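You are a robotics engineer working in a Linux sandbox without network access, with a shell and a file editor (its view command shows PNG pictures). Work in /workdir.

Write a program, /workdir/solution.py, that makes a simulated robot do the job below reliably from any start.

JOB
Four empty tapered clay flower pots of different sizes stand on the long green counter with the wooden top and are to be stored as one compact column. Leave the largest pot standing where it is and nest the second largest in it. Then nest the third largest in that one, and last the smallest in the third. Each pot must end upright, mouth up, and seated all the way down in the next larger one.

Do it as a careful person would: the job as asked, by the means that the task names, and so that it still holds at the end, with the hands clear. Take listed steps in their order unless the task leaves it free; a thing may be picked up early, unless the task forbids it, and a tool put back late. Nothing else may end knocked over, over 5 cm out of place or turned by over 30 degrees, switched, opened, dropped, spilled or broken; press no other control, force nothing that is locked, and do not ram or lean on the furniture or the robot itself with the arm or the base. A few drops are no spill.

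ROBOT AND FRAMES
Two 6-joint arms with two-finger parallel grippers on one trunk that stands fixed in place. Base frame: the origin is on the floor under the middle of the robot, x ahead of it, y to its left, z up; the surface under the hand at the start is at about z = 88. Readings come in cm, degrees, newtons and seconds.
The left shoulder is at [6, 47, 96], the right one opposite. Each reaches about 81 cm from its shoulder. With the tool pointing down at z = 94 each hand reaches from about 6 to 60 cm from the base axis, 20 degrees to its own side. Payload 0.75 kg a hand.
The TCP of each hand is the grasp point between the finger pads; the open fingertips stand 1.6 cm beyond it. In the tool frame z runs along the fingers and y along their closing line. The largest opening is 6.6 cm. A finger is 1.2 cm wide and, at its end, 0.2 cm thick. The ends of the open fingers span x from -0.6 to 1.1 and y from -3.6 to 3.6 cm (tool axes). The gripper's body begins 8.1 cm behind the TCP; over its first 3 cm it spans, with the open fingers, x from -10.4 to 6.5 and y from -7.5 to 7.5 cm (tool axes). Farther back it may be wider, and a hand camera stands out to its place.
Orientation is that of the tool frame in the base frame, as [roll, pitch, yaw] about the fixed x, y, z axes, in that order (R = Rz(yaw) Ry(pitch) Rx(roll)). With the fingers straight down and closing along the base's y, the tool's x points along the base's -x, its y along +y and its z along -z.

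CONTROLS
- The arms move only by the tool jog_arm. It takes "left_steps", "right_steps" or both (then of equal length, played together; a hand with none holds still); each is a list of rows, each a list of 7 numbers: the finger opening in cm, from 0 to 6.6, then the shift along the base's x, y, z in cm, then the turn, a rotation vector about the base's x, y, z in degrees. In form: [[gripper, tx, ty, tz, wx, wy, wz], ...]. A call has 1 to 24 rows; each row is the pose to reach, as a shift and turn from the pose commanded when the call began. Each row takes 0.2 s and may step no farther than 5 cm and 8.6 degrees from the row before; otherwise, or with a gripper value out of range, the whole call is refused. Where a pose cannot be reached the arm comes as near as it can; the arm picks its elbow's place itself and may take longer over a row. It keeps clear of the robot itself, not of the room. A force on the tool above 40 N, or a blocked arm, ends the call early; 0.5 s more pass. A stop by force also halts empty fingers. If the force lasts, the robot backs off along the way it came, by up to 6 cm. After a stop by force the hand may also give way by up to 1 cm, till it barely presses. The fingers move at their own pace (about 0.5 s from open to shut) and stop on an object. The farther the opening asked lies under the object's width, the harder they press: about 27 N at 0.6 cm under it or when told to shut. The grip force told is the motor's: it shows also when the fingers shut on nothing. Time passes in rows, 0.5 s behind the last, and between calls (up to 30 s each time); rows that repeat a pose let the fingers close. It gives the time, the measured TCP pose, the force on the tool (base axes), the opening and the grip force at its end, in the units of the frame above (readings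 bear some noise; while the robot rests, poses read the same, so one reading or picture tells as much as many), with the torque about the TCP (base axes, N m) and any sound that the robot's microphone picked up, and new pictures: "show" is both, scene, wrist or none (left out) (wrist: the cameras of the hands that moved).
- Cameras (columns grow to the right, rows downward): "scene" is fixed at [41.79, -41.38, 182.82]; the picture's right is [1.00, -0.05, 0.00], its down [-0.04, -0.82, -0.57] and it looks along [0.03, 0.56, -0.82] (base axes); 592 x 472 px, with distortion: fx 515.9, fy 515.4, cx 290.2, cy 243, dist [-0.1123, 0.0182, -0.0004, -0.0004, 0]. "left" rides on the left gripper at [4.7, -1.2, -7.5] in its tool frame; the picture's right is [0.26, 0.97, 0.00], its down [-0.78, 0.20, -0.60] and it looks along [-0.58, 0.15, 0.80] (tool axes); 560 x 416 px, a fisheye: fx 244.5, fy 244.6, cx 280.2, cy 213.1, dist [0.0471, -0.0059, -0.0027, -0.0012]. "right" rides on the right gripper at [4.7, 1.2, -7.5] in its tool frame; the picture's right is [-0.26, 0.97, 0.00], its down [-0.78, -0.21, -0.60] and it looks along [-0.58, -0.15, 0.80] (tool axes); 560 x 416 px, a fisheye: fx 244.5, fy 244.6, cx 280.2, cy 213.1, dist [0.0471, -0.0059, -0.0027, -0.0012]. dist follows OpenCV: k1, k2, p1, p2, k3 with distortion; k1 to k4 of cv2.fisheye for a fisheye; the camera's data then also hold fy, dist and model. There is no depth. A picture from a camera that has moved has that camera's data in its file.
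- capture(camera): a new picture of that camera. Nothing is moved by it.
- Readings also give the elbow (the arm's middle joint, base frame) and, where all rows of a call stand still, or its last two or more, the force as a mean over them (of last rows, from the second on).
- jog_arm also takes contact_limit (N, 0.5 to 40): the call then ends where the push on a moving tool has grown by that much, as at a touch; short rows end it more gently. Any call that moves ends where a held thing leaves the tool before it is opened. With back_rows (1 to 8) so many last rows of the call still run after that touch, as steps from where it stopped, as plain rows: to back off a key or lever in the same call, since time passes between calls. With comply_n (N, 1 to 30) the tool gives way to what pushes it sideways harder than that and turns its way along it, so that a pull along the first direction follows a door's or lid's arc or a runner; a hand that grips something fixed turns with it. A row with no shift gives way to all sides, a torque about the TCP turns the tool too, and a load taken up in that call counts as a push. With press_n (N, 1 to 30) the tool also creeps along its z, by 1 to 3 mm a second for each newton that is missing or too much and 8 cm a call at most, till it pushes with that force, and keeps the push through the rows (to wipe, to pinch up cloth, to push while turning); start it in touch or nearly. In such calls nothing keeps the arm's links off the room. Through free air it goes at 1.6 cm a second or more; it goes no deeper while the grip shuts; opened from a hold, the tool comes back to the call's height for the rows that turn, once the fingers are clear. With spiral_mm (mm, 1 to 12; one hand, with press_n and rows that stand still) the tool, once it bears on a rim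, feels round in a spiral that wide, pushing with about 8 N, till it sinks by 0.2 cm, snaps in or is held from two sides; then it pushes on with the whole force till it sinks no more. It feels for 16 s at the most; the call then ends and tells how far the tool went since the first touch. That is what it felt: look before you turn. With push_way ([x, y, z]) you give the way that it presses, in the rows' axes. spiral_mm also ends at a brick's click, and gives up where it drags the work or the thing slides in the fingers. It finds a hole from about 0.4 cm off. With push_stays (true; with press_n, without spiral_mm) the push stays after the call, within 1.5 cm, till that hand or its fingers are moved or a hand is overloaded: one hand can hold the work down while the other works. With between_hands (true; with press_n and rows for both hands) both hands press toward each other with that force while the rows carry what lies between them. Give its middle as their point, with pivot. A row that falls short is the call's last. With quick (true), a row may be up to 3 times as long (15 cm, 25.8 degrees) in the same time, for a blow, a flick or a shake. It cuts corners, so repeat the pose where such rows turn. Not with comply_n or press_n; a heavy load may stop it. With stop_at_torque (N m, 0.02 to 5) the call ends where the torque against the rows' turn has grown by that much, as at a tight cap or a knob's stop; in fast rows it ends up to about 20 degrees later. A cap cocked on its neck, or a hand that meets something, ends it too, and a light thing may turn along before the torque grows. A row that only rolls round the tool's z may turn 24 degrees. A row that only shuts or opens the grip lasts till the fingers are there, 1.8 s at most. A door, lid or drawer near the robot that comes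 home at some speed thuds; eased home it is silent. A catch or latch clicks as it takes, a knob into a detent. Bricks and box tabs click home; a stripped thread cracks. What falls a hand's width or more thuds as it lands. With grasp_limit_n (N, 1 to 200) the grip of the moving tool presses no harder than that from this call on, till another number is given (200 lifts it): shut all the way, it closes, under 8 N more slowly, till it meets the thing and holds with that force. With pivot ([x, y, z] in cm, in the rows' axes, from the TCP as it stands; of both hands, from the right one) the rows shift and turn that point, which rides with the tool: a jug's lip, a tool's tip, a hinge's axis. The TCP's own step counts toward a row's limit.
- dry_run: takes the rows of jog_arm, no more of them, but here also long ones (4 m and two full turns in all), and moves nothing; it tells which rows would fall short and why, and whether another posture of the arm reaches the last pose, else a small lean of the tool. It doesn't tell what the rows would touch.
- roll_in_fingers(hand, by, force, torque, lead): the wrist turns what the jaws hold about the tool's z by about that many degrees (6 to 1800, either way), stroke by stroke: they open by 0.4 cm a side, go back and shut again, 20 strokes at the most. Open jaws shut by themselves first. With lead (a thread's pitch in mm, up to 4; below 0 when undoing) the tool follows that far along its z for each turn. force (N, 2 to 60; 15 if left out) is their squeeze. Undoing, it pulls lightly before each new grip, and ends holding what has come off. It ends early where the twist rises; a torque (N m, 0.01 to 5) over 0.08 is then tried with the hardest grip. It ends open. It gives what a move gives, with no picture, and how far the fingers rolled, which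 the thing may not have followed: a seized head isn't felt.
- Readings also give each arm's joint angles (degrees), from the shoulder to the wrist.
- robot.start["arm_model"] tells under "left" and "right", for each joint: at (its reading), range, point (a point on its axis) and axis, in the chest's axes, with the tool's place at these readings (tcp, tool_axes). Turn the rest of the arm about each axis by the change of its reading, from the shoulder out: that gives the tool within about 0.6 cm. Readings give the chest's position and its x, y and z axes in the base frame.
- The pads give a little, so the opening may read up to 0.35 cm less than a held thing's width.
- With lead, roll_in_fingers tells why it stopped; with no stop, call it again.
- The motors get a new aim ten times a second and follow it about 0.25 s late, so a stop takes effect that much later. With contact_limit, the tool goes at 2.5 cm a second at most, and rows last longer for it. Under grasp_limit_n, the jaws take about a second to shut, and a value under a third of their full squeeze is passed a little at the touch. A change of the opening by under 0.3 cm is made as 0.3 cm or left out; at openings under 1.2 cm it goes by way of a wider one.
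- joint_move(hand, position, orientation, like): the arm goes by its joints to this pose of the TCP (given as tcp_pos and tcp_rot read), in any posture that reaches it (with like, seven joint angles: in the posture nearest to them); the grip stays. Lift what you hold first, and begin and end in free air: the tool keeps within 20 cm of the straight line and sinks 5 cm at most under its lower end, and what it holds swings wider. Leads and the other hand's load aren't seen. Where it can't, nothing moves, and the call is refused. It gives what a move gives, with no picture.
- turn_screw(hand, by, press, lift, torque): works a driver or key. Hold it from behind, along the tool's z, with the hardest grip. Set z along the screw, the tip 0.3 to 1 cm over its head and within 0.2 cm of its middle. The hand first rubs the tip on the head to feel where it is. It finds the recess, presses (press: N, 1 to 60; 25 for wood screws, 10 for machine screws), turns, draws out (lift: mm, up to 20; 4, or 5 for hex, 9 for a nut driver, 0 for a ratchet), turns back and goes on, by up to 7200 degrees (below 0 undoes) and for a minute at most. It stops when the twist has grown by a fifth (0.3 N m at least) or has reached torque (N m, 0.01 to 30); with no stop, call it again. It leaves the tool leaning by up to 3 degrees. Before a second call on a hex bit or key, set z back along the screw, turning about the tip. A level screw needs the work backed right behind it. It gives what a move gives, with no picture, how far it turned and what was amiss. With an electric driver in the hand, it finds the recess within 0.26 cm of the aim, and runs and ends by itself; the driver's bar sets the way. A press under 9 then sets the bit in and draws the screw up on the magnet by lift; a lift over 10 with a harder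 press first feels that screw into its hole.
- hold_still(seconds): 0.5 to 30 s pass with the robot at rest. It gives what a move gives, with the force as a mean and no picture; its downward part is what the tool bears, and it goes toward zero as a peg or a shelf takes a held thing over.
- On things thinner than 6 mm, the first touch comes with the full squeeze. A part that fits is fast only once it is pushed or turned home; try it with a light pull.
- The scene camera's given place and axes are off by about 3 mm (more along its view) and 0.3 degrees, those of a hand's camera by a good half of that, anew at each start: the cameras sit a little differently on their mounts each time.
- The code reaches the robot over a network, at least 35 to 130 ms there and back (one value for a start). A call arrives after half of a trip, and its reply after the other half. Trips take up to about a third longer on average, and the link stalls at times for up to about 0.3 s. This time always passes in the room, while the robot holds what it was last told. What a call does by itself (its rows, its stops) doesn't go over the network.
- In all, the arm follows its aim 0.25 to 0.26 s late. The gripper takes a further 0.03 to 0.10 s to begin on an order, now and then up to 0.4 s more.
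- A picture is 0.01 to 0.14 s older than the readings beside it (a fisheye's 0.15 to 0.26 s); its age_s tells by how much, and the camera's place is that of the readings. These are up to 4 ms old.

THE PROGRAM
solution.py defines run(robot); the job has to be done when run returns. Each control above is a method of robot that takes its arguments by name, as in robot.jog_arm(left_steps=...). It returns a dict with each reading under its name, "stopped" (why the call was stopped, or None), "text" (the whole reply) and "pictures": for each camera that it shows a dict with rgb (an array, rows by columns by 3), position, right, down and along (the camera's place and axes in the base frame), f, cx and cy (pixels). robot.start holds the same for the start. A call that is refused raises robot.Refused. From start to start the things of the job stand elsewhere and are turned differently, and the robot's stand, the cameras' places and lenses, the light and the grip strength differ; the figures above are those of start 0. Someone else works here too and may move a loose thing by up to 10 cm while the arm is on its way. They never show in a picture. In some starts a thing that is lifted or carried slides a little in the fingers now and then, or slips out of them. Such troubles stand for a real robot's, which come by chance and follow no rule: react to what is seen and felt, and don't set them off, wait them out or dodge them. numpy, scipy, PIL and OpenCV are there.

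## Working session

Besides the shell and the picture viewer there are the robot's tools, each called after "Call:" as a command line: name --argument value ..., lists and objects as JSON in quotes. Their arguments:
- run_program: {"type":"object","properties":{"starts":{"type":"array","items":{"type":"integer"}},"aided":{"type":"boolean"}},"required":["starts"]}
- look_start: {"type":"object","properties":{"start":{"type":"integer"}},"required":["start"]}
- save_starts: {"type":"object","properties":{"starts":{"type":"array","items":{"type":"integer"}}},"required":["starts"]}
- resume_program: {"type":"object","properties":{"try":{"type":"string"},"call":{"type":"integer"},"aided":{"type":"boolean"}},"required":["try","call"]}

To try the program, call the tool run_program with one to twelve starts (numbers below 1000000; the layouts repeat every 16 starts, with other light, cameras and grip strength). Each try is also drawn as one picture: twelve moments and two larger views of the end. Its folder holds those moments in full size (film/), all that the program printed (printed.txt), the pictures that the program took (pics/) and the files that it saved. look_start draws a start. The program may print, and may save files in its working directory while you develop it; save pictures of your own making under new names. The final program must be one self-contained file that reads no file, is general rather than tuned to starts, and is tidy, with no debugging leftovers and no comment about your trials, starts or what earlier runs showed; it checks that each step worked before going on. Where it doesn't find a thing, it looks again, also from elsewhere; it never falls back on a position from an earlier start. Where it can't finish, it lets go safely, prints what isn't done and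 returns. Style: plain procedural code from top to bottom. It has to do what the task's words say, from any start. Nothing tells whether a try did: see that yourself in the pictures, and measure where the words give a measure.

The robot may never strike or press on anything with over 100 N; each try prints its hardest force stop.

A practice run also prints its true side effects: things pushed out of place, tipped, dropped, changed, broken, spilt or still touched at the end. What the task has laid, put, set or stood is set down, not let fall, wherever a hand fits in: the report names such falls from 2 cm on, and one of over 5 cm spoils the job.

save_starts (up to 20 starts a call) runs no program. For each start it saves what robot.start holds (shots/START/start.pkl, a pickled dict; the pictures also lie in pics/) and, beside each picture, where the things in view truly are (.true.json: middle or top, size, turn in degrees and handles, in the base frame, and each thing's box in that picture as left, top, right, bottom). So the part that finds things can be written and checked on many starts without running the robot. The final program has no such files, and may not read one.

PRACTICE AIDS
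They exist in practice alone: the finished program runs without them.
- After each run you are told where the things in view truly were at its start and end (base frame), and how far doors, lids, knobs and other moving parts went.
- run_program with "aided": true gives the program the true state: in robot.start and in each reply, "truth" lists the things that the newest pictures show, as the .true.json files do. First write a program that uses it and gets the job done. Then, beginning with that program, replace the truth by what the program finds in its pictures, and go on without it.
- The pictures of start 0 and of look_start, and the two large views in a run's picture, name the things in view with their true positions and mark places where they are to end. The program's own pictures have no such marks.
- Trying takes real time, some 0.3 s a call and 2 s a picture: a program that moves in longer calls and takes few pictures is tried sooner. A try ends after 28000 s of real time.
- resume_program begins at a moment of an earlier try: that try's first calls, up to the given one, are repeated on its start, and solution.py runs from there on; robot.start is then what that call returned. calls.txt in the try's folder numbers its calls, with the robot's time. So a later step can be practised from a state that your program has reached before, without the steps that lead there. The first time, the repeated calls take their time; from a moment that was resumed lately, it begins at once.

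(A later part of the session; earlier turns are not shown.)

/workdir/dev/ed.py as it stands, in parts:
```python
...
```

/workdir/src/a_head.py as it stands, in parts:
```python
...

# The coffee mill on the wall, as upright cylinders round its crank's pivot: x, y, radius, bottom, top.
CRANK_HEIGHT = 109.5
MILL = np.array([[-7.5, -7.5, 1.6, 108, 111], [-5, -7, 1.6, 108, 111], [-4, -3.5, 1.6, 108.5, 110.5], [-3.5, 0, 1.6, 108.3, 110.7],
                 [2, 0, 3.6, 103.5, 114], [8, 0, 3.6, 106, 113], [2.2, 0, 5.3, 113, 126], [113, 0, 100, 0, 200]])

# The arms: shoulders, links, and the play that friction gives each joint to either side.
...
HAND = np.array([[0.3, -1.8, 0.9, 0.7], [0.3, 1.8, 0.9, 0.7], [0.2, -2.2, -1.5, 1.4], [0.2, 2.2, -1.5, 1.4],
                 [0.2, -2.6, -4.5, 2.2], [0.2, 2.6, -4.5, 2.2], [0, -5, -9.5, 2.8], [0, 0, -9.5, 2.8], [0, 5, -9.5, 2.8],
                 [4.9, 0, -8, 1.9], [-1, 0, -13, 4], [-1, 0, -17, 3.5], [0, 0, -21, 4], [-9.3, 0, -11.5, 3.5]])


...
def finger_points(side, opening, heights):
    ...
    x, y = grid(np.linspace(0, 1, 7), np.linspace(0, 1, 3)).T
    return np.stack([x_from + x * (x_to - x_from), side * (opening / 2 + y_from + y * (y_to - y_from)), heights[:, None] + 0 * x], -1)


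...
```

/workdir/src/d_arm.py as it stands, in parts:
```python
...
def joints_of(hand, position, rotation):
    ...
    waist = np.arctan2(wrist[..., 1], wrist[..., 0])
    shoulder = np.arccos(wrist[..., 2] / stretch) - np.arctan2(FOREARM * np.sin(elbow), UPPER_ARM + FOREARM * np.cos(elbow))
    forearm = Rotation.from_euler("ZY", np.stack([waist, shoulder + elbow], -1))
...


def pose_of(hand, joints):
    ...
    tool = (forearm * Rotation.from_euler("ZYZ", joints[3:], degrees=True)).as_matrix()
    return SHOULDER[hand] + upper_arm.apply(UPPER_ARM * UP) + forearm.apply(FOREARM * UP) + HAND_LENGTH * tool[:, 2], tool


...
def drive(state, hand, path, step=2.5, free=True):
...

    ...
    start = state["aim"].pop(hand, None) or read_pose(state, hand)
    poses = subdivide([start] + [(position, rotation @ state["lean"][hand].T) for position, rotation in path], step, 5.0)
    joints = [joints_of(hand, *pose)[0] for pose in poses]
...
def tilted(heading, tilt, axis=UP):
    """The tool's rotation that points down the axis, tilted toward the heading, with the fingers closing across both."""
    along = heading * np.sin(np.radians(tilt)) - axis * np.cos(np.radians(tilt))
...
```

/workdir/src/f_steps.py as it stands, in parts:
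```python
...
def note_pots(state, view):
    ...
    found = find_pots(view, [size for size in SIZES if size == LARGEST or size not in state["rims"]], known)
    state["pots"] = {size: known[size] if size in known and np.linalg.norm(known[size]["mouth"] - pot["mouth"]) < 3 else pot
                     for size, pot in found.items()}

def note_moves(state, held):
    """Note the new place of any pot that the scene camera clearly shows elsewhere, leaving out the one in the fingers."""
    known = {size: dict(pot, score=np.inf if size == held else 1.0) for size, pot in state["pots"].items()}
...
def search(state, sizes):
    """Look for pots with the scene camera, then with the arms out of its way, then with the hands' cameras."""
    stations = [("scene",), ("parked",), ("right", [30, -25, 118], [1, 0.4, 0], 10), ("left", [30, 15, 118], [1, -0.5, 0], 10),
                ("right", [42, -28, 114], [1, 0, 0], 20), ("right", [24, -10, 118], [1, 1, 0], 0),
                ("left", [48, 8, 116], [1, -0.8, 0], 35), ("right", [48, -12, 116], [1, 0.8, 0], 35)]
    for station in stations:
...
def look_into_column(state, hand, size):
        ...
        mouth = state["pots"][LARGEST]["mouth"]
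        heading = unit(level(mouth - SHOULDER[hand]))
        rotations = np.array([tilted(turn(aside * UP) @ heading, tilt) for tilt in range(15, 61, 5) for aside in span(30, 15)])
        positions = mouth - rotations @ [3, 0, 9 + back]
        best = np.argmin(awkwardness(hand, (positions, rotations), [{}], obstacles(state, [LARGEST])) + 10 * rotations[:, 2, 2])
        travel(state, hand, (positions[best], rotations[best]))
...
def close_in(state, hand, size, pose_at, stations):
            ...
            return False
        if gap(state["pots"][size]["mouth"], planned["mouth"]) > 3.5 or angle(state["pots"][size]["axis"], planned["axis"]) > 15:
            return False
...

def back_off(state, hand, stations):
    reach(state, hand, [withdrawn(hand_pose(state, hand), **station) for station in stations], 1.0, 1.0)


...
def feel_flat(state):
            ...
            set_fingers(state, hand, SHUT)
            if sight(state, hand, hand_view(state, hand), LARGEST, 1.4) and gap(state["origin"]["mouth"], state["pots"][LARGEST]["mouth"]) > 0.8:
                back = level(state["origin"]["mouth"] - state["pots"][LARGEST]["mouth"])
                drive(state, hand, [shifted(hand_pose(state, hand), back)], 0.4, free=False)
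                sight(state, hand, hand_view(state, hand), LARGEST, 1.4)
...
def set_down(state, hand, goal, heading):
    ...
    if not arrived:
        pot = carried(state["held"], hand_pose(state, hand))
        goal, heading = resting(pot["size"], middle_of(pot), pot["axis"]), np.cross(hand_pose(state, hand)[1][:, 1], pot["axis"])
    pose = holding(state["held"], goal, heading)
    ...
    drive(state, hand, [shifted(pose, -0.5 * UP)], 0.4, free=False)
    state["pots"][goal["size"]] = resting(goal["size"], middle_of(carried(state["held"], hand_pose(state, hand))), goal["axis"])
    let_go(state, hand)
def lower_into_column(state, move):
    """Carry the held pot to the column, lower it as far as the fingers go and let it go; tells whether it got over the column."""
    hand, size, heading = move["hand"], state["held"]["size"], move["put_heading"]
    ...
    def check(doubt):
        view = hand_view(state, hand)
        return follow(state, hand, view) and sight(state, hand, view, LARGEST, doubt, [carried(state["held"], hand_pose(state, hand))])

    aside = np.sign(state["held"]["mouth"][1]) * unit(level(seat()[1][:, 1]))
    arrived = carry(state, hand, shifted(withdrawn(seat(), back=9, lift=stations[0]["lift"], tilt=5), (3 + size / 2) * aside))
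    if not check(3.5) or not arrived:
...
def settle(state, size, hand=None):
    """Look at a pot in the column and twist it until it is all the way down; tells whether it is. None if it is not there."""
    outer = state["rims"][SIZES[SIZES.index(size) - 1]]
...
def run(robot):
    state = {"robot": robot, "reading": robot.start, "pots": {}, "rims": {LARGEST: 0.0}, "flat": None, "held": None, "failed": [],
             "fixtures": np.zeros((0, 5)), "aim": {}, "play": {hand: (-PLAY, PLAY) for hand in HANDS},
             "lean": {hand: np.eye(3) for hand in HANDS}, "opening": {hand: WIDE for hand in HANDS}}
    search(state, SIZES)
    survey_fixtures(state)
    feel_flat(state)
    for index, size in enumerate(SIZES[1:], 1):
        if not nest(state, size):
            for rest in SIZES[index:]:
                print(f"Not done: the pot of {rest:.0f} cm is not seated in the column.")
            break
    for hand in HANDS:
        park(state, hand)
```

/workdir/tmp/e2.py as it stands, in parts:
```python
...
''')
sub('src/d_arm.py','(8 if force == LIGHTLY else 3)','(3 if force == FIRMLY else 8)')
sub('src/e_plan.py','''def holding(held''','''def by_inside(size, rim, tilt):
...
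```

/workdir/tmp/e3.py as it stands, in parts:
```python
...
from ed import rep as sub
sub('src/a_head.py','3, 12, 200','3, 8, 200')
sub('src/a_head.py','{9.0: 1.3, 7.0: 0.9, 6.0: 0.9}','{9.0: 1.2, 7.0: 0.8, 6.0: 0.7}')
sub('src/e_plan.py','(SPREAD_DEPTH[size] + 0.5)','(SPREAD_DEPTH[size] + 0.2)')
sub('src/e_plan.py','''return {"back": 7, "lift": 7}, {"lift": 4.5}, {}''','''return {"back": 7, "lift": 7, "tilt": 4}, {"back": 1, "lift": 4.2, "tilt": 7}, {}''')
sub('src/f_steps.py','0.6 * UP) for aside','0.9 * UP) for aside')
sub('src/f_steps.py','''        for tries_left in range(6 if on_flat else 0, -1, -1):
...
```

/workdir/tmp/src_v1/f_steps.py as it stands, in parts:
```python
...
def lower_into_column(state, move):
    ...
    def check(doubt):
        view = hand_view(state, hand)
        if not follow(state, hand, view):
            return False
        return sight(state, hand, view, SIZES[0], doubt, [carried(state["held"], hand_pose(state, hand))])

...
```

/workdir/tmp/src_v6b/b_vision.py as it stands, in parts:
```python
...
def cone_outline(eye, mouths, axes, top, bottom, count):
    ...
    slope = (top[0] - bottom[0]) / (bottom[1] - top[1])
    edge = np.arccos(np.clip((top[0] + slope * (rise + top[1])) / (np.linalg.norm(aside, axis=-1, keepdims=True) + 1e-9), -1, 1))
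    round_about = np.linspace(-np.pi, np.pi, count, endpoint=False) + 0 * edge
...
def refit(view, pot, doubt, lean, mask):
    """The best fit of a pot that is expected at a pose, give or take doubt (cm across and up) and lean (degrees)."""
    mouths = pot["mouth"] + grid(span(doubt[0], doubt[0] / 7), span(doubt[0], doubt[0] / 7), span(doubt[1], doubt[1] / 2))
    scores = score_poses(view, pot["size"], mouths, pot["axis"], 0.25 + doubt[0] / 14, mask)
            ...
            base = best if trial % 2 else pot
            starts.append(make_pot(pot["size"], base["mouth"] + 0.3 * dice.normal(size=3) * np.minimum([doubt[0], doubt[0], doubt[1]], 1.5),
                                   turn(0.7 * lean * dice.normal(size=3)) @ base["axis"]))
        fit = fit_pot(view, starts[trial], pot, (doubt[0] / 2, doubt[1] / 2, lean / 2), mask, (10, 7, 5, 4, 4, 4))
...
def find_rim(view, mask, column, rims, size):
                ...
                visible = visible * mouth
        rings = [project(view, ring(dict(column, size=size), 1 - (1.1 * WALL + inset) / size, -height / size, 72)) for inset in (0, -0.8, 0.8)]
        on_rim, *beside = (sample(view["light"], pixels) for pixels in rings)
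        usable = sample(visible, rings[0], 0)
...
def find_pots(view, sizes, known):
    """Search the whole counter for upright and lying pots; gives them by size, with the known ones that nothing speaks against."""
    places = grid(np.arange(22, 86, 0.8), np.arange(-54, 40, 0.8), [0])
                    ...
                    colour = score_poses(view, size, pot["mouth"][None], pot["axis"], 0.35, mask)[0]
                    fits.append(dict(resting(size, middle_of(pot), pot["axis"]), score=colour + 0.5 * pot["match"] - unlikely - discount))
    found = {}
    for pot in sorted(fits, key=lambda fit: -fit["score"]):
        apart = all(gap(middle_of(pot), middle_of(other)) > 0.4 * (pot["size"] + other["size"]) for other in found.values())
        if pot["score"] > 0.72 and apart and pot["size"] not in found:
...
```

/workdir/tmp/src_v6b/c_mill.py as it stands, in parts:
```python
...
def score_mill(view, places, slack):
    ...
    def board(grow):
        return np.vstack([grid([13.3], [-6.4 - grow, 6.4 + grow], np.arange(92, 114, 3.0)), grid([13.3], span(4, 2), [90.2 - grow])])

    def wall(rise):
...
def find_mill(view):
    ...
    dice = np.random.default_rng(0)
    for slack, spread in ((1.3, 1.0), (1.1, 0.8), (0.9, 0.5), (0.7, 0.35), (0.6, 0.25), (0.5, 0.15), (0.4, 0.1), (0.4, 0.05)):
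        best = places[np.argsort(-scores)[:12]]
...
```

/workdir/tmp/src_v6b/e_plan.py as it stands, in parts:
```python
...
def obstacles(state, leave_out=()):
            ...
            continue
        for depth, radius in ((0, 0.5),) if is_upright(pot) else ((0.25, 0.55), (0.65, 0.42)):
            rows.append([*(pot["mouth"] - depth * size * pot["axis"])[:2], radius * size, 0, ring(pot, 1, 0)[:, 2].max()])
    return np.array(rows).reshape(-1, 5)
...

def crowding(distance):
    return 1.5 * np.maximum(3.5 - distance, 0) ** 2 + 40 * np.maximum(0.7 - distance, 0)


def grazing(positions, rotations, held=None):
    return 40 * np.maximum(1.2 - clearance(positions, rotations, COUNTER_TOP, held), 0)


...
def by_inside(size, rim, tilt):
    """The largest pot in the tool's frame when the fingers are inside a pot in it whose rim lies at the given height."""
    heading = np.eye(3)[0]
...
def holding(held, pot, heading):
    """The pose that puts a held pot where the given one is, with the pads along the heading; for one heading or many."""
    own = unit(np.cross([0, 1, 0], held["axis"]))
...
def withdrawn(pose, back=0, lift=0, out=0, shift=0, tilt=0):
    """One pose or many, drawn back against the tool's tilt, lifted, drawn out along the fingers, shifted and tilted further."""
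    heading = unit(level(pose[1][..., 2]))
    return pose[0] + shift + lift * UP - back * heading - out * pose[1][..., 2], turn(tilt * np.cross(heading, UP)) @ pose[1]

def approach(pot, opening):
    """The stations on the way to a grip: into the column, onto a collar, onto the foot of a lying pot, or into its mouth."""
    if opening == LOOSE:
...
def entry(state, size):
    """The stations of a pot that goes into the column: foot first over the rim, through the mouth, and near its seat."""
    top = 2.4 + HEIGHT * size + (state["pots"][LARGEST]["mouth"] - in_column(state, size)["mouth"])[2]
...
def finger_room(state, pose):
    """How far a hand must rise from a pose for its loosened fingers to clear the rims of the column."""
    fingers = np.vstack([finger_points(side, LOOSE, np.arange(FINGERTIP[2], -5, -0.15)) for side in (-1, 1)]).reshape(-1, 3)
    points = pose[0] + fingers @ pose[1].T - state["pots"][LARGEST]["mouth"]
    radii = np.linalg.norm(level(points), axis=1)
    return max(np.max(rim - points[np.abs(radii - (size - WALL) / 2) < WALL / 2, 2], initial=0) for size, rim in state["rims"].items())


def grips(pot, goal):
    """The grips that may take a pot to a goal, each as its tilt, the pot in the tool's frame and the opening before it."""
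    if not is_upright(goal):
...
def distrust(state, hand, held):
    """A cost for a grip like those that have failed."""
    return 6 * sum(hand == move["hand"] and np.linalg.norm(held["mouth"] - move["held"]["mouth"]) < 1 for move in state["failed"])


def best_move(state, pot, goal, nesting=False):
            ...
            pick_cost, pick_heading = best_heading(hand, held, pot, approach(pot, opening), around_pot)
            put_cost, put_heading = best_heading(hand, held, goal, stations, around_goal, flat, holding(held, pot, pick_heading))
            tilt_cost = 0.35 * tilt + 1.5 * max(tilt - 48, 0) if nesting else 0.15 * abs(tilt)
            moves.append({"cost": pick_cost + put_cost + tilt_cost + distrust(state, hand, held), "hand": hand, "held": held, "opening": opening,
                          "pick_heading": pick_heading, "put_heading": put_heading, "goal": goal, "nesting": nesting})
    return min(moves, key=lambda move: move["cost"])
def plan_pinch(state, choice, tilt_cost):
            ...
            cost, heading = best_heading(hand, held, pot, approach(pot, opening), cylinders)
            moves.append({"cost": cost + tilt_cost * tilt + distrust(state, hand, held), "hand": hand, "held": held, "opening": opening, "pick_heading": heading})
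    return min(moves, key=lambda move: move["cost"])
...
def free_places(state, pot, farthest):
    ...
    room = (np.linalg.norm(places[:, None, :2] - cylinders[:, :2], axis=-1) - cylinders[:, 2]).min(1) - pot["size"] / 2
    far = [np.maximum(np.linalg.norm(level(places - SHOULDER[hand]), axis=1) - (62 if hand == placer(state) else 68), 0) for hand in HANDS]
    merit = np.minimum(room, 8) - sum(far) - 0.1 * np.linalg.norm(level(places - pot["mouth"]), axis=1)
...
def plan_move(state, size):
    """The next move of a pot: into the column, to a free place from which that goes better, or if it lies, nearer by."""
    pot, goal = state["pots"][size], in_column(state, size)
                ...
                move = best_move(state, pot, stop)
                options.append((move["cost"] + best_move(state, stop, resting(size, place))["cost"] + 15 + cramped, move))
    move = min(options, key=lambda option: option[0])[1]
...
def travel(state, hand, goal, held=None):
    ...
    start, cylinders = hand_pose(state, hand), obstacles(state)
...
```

```bash
cd /workdir && cp -r src tmp/src_v7 && python - <<'E'
import sys; sys.path.insert(0,'dev')
from ed import rep
def A(a,b): rep('src/a_head.py',a,b)
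def B(a,b): rep('src/b_vision.py',a,b)
def C(a,b): rep('src/c_mill.py',a,b)
def D(a,b): rep('src/d_arm.py',a,b)
def E_(a,b): rep('src/e_plan.py',a,b)
def F(a,b): rep('src/f_steps.py',a,b)
A('''[-4, -3.5, 1.6, 108.5, 110.5], [-3.5, 0, 1.6, 108.3, 110.7],
                 [2, 0, 3.6, 103.5, 114], [8, 0, 3.6, 106, 113], [2.2, 0, 5.3, 113, 126], [113, 0, 100, 0, 200]])''',
'''[-4, -3.5, 1.6, 108.5, 110.5],
                 [-3.5, 0, 1.6, 108.3, 110.7], [2, 0, 3.6, 103.5, 114], [8, 0, 3.6, 106, 113], [2.2, 0, 5.3, 113, 126],
                 [113, 0, 100, 0, 200]])''')
A('# The coffee mill on the wall, as upright cylinders round its crank\'s pivot','# The coffee mill and the wall behind it, as upright cylinders round its crank\'s pivot')
A('''[0, -5, -9.5, 2.8], [0, 0, -9.5, 2.8], [0, 5, -9.5, 2.8],
                 [4.9, 0, -8, 1.9], [-1, 0, -13, 4], [-1, 0, -17, 3.5], [0, 0, -21, 4], [-9.3, 0, -11.5, 3.5]])''',
'''[0, -5, -9.5, 2.8], [0, 0, -9.5, 2.8],
                 [0, 5, -9.5, 2.8], [4.9, 0, -8, 1.9], [-1, 0, -13, 4], [-1, 0, -17, 3.5], [0, 0, -21, 4],
                 [-9.3, 0, -11.5, 3.5]])''')
A('''    return np.stack([x_from + x * (x_to - x_from), side * (opening / 2 + y_from + y * (y_to - y_from)), heights[:, None] + 0 * x], -1)''',
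'''    x, y = x_from + x * (x_to - x_from), y_from + y * (y_to - y_from)
    return np.stack([x, side * (opening / 2 + y), heights[:, None] + 0 * x], -1)''')
B('''    edge = np.arccos(np.clip((top[0] + slope * (rise + top[1])) / (np.linalg.norm(aside, axis=-1, keepdims=True) + 1e-9), -1, 1))''',
'''    distance = np.linalg.norm(aside, axis=-1, keepdims=True) + 1e-9
    edge = np.arccos(np.clip((top[0] + slope * (rise + top[1])) / distance, -1, 1))''')
B('''    mouths = pot["mouth"] + grid(span(doubt[0], doubt[0] / 7), span(doubt[0], doubt[0] / 7), span(doubt[1], doubt[1] / 2))''',
'''    sideways = span(doubt[0], doubt[0] / 7)
    mouths = pot["mouth"] + grid(sideways, sideways, span(doubt[1], doubt[1] / 2))''')
B('''            starts.append(make_pot(pot["size"], base["mouth"] + 0.3 * dice.normal(size=3) * np.minimum([doubt[0], doubt[0], doubt[1]], 1.5),
                                   turn(0.7 * lean * dice.normal(size=3)) @ base["axis"]))''',
'''            mouth = base["mouth"] + 0.3 * dice.normal(size=3) * np.minimum([doubt[0], doubt[0], doubt[1]], 1.5)
            starts.append(make_pot(pot["size"], mouth, turn(0.7 * lean * dice.normal(size=3)) @ base["axis"]))''')
B('''        rings = [project(view, ring(dict(column, size=size), 1 - (1.1 * WALL + inset) / size, -height / size, 72)) for inset in (0, -0.8, 0.8)]''',
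'''        rings = [project(view, ring(dict(column, size=size), 1 - (1.1 * WALL + inset) / size, -height / size, 72))
                 for inset in (0, -0.8, 0.8)]''')
B('''    """Search the whole counter for upright and lying pots; gives them by size, with the known ones that nothing speaks against."""''',
'''    """Search the whole counter for upright and lying pots.

    Gives them by size, together with the known ones that nothing speaks against.
    """''')
B('''                    fits.append(dict(resting(size, middle_of(pot), pot["axis"]), score=colour + 0.5 * pot["match"] - unlikely - discount))''',
'''                    score = colour + 0.5 * pot["match"] - unlikely - discount
                    fits.append(dict(resting(size, middle_of(pot), pot["axis"]), score=score))''')
B('''        apart = all(gap(middle_of(pot), middle_of(other)) > 0.4 * (pot["size"] + other["size"]) for other in found.values())''',
'''        apart = all(gap(middle_of(pot), middle_of(other)) > 0.4 * (pot["size"] + size) for size, other in found.items())''')
C('''        return np.vstack([grid([13.3], [-6.4 - grow, 6.4 + grow], np.arange(92, 114, 3.0)), grid([13.3], span(4, 2), [90.2 - grow])])''',
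'''        return np.vstack([grid([13.3], [-6.4 - grow, 6.4 + grow], np.arange(92, 114, 3.0)),
                          grid([13.3], span(4, 2), [90.2 - grow])])''')
C('''    for slack, spread in ((1.3, 1.0), (1.1, 0.8), (0.9, 0.5), (0.7, 0.35), (0.6, 0.25), (0.5, 0.15), (0.4, 0.1), (0.4, 0.05)):''',
'''    for slack, spread in zip((1.3, 1.1, 0.9, 0.7, 0.6, 0.5, 0.4, 0.4), (1.0, 0.8, 0.5, 0.35, 0.25, 0.15, 0.1, 0.05)):''')
D('''    shoulder = np.arccos(wrist[..., 2] / stretch) - np.arctan2(FOREARM * np.sin(elbow), UPPER_ARM + FOREARM * np.cos(elbow))''',
'''    bend = np.arctan2(FOREARM * np.sin(elbow), UPPER_ARM + FOREARM * np.cos(elbow))
    shoulder = np.arccos(wrist[..., 2] / stretch) - bend''')
D('''    return SHOULDER[hand] + upper_arm.apply(UPPER_ARM * UP) + forearm.apply(FOREARM * UP) + HAND_LENGTH * tool[:, 2], tool''',
'''    wrist = SHOULDER[hand] + upper_arm.apply(UPPER_ARM * UP) + forearm.apply(FOREARM * UP)
    return wrist + HAND_LENGTH * tool[:, 2], tool''')
D('''    poses = subdivide([start] + [(position, rotation @ state["lean"][hand].T) for position, rotation in path], step, 5.0)''',
'''    as_read = [(position, rotation @ state["lean"][hand].T) for position, rotation in path]
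    poses = subdivide([start] + as_read, step, 5.0)''')
D('''that points down the axis, tilted toward the heading, with the fingers closing across both.''','''that points down the axis, tilted toward the heading; the fingers close across both.''')
E_('''        for depth, radius in ((0, 0.5),) if is_upright(pot) else ((0.25, 0.55), (0.65, 0.42)):
            rows.append([*(pot["mouth"] - depth * size * pot["axis"])[:2], radius * size, 0, ring(pot, 1, 0)[:, 2].max()])''',
'''        top = ring(pot, 1, 0)[:, 2].max()
        for depth, radius in ((0, 0.5),) if is_upright(pot) else ((0.25, 0.55), (0.65, 0.42)):
            rows.append([*(pot["mouth"] - depth * size * pot["axis"])[:2], radius * size, 0, top])''')
E_('when the fingers are inside a pot in it whose rim lies at the given height.','when the fingers are inside a nested pot with its rim at that height.')
E_('with the pads along the heading; for one heading or many.','with the pads along a heading (one or many).')
E_('One pose or many, drawn back against the tool\'s tilt, lifted, drawn out along the fingers, shifted and tilted further.','One pose or many, drawn back against its tilt, lifted, drawn out along the fingers, shifted and tilted more.')
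E_('''    return pose[0] + shift + lift * UP - back * heading - out * pose[1][..., 2], turn(tilt * np.cross(heading, UP)) @ pose[1]''',
'''    position = pose[0] + shift + lift * UP - back * heading - out * pose[1][..., 2]
    return position, turn(tilt * np.cross(heading, UP)) @ pose[1]''')
E_('The stations on the way to a grip: into the column, onto a collar, onto the foot of a lying pot, or into its mouth.','The stations on the way to a grip: into the column, onto a collar, onto a lying pot\'s foot, or into its mouth.')
E_('The stations of a pot that goes into the column: foot first over the rim, through the mouth, and near its seat.','The stations of a pot that goes into the column: foot first over the rim, through the mouth, near its seat.')
E_('''    fingers = np.vstack([finger_points(side, LOOSE, np.arange(FINGERTIP[2], -5, -0.15)) for side in (-1, 1)]).reshape(-1, 3)''',
'''    heights = np.arange(FINGERTIP[2], -5, -0.15)
    fingers = np.vstack([finger_points(side, LOOSE, heights) for side in (-1, 1)]).reshape(-1, 3)''')
E_('''< WALL / 2, 2], initial=0) for size, rim in state["rims"].items())''','''< WALL / 2, 2], initial=0)
               for size, rim in state["rims"].items())''')
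E_('each as its tilt, the pot in the tool\'s frame and the opening before it.','each as its tilt, the pot in the tool\'s frame and the opening.')
E_('''["mouth"]) < 1 for move in state["failed"])''','''["mouth"]) < 1
                   for move in state["failed"])''')
E_('''            put_cost, put_heading = best_heading(hand, held, goal, stations, around_goal, flat, holding(held, pot, pick_heading))''',
'''            picking = holding(held, pot, pick_heading)
            put_cost, put_heading = best_heading(hand, held, goal, stations, around_goal, flat, picking)''')
E_('''            moves.append({"cost": pick_cost + put_cost + tilt_cost + distrust(state, hand, held), "hand": hand, "held": held, "opening": opening,
                          "pick_heading": pick_heading, "put_heading": put_heading, "goal": goal, "nesting": nesting})''',
'''            cost = pick_cost + put_cost + tilt_cost + distrust(state, hand, held)
            moves.append({"cost": cost, "hand": hand, "held": held, "opening": opening, "pick_heading": pick_heading,
                          "put_heading": put_heading, "goal": goal, "nesting": nesting})''')
E_('''            moves.append({"cost": cost + tilt_cost * tilt + distrust(state, hand, held), "hand": hand, "held": held, "opening": opening, "pick_heading": heading})''',
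'''            cost += tilt_cost * tilt + distrust(state, hand, held)
            moves.append({"cost": cost, "hand": hand, "held": held, "opening": opening, "pick_heading": heading})''')
E_('''    far = [np.maximum(np.linalg.norm(level(places - SHOULDER[hand]), axis=1) - (62 if hand == placer(state) else 68), 0) for hand in HANDS]''',
'''    easy = {hand: 62 if hand == placer(state) else 68 for hand in HANDS}
    far = [np.maximum(np.linalg.norm(level(places - SHOULDER[hand]), axis=1) - easy[hand], 0) for hand in HANDS]''')
E_('into the column, to a free place from which that goes better, or if it lies, nearer by.','into the column, to a free place from which that goes better, or, lying, nearer by.')
E_('''                options.append((move["cost"] + best_move(state, stop, resting(size, place))["cost"] + 15 + cramped, move))''',
'''                righting = best_move(state, stop, resting(size, place))
                options.append((move["cost"] + righting["cost"] + 15 + cramped, move))''')
E_('Take a hand to a pose by a way that keeps clear of things, and low if it carries a pot; tells whether it is there.','Take a hand to a pose by a way clear of things, and low if it carries a pot; tells whether it is there.')
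E_('''        costs = 1 + height + crowding(distance) + grazing(positions, rotations, held) + 0.3 * strain(hand, positions, rotations)''',
'''        costs = 1 + height + crowding(distance) + grazing(positions, rotations, held)
        costs += 0.3 * strain(hand, positions, rotations)''')
E_('''    return reach(state, hand, [(positions[index, k], rotations[index, k]) for k in (7, 15, 23)], 0.8, 3.0 if held is None else 2.0)''',
'''    path = [(positions[index, k], rotations[index, k]) for k in (7, 15, 23)]
    return reach(state, hand, path, 0.8, 3.0 if held is None else 2.0)''')
E_('''def crowding(distance):
''','''def crowding(distance):
    """A cost for passing things at a small distance."""
''')
E_('''def grazing(positions, rotations, held=None):
''','''def grazing(positions, rotations, held=None):
    """A cost for poses that bring the hand, or the pot in it, close to the counter."""
''')
F('''    state["pots"] = {size: known[size] if size in known and np.linalg.norm(known[size]["mouth"] - pot["mouth"]) < 3 else pot
                     for size, pot in found.items()}''',
'''    stayed = [size for size in found if size in known and np.linalg.norm(known[size]["mouth"] - found[size]["mouth"]) < 3]
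    state["pots"] = {size: known[size] if size in stayed else pot for size, pot in found.items()}''')
F('''    stayed = [size for size in found if size in known and np.linalg.norm(known[size]["mouth"] - found[size]["mouth"]) < 3]
    state["pots"] = {size: known[size] if size in stayed else pot for size, pot in found.items()}''',
'''    for size, pot in known.items():
        if size in found and np.linalg.norm(pot["mouth"] - found[size]["mouth"]) < 3:
            found[size] = pot
    state["pots"] = found''')
F('Note the new place of any pot that the scene camera clearly shows elsewhere, leaving out the one in the fingers.','Note the new place of any pot, but for the held one, that the scene camera clearly shows elsewhere.')
F('''    stations = [("scene",), ("parked",), ("right", [30, -25, 118], [1, 0.4, 0], 10), ("left", [30, 15, 118], [1, -0.5, 0], 10),
''','''    stations = [("scene",), ("parked",),
                ("right", [30, -25, 118], [1, 0.4, 0], 10), ("left", [30, 15, 118], [1, -0.5, 0], 10),
''')
F('''        rotations = np.array([tilted(turn(aside * UP) @ heading, tilt) for tilt in range(15, 61, 5) for aside in span(30, 15)])''',
'''        headings = turn(np.outer(span(30, 15), UP)) @ heading
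        rotations = np.array([tilted(heading, tilt) for tilt in range(15, 61, 5) for heading in headings])''')
F('''        heading = unit(level(mouth - SHOULDER[hand]))
        headings = turn(np.outer(span(30, 15), UP)) @ heading
''','''        headings = turn(np.outer(span(30, 15), UP)) @ unit(level(mouth - SHOULDER[hand]))
''')
F('''        best = np.argmin(awkwardness(hand, (positions, rotations), [{}], obstacles(state, [LARGEST])) + 10 * rotations[:, 2, 2])''',
'''        costs = awkwardness(hand, (positions, rotations), [{}], obstacles(state, [LARGEST]))
        best = np.argmin(costs + 10 * rotations[:, 2, 2])''')
F('''        if gap(state["pots"][size]["mouth"], planned["mouth"]) > 3.5 or angle(state["pots"][size]["axis"], planned["axis"]) > 15:''',
'''        seen = state["pots"][size]
        if gap(seen["mouth"], planned["mouth"]) > 3.5 or angle(seen["axis"], planned["axis"]) > 15:''')
F('''            if sight(state, hand, hand_view(state, hand), LARGEST, 1.4) and gap(state["origin"]["mouth"], state["pots"][LARGEST]["mouth"]) > 0.8:
                back = level(state["origin"]["mouth"] - state["pots"][LARGEST]["mouth"])
''','''            seen = sight(state, hand, hand_view(state, hand), LARGEST, 1.4)
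            back = level(state["origin"]["mouth"] - state["pots"][LARGEST]["mouth"])
            if seen and np.linalg.norm(back) > 0.8:
''')
F('''        goal, heading = resting(pot["size"], middle_of(pot), pot["axis"]), np.cross(hand_pose(state, hand)[1][:, 1], pot["axis"])''',
'''        goal = resting(pot["size"], middle_of(pot), pot["axis"])
        heading = np.cross(hand_pose(state, hand)[1][:, 1], pot["axis"])''')
F('''    state["pots"][goal["size"]] = resting(goal["size"], middle_of(carried(state["held"], hand_pose(state, hand))), goal["axis"])''',
'''    pot = carried(state["held"], hand_pose(state, hand))
    state["pots"][pot["size"]] = resting(pot["size"], middle_of(pot), goal["axis"])''')
F('''Carry the held pot to the column, lower it as far as the fingers go and let it go; tells whether it got over the column.''','''Lower the held pot into the column as far as the fingers go and let it go; tells whether it got there.''')
F('''        return follow(state, hand, view) and sight(state, hand, view, LARGEST, doubt, [carried(state["held"], hand_pose(state, hand))])''',
'''        if not follow(state, hand, view):
            return False
        return sight(state, hand, view, LARGEST, doubt, [carried(state["held"], hand_pose(state, hand))])''')
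F('''    arrived = carry(state, hand, shifted(withdrawn(seat(), back=9, lift=stations[0]["lift"], tilt=5), (3 + size / 2) * aside))''',
'''    lookout = withdrawn(seat(), back=9, lift=stations[0]["lift"], shift=(3 + size / 2) * aside, tilt=5)
    arrived = carry(state, hand, lookout)''')
F('''    """Look at a pot in the column and twist it until it is all the way down; tells whether it is. None if it is not there."""''',
'''    """Twist a pot in the column until a look shows it all the way down; tells whether it is. None if it is not there."""''')
F('''def back_off(state, hand, stations):
''','''def back_off(state, hand, stations):
    """Withdraw a hand through some stations, counted from where it is."""
''')
F('''    state = {"robot": robot, "reading": robot.start, "pots": {}, "rims": {LARGEST: 0.0}, "flat": None, "held": None, "failed": [],
             "fixtures": np.zeros((0, 5)), "aim": {}, "play": {hand: (-PLAY, PLAY) for hand in HANDS},
             "lean": {hand: np.eye(3) for hand in HANDS}, "opening": {hand: WIDE for hand in HANDS}}
''','''    state = {
        "robot": robot,
        "reading": robot.start,
        "pots": {},                                       # the pots on the counter, by size
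        "fixtures": np.zeros((0, 5)),                     # what else the hands keep clear of
        "rims": {LARGEST: 0.0},                           # the rims in the column, as heights above the largest one
        "flat": None,                                     # a direction along a flat of the largest pot
        "held": None,                                     # the pot in the fingers, in the tool's frame
        "origin": None,                                   # where the pot that was pinched last stood
        "failed": [],                                     # the moves whose grip has failed
        "aim": {},                                        # where a hand was sent that something holds back
        "play": {hand: (-PLAY, PLAY) for hand in HANDS},
        "lean": {hand: np.eye(3) for hand in HANDS},
        "opening": {hand: WIDE for hand in HANDS},
    }
''')
E
python build.py; awk 'length>120{print FILENAME":"FNR": "length" "$0}' src/*.py
```

```text
1280 lines
src/f_steps.py:328: 121     """Twist a pot in the column until a look shows it all the way down; tells whether it is. None if it is not there."""
```

```bash
cd /workdir && python - <<'E'
import sys; sys.path.insert(0,'dev')
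from ed import rep
rep('src/f_steps.py','"""Twist a pot in the column until a look shows it all the way down; tells whether it is. None if it is not there."""','"""Twist a pot in the column until it shows all the way down; tells whether it does. None if it is not there."""')
E
python build.py dev/x_debug.py
```

```text
1366 lines
```

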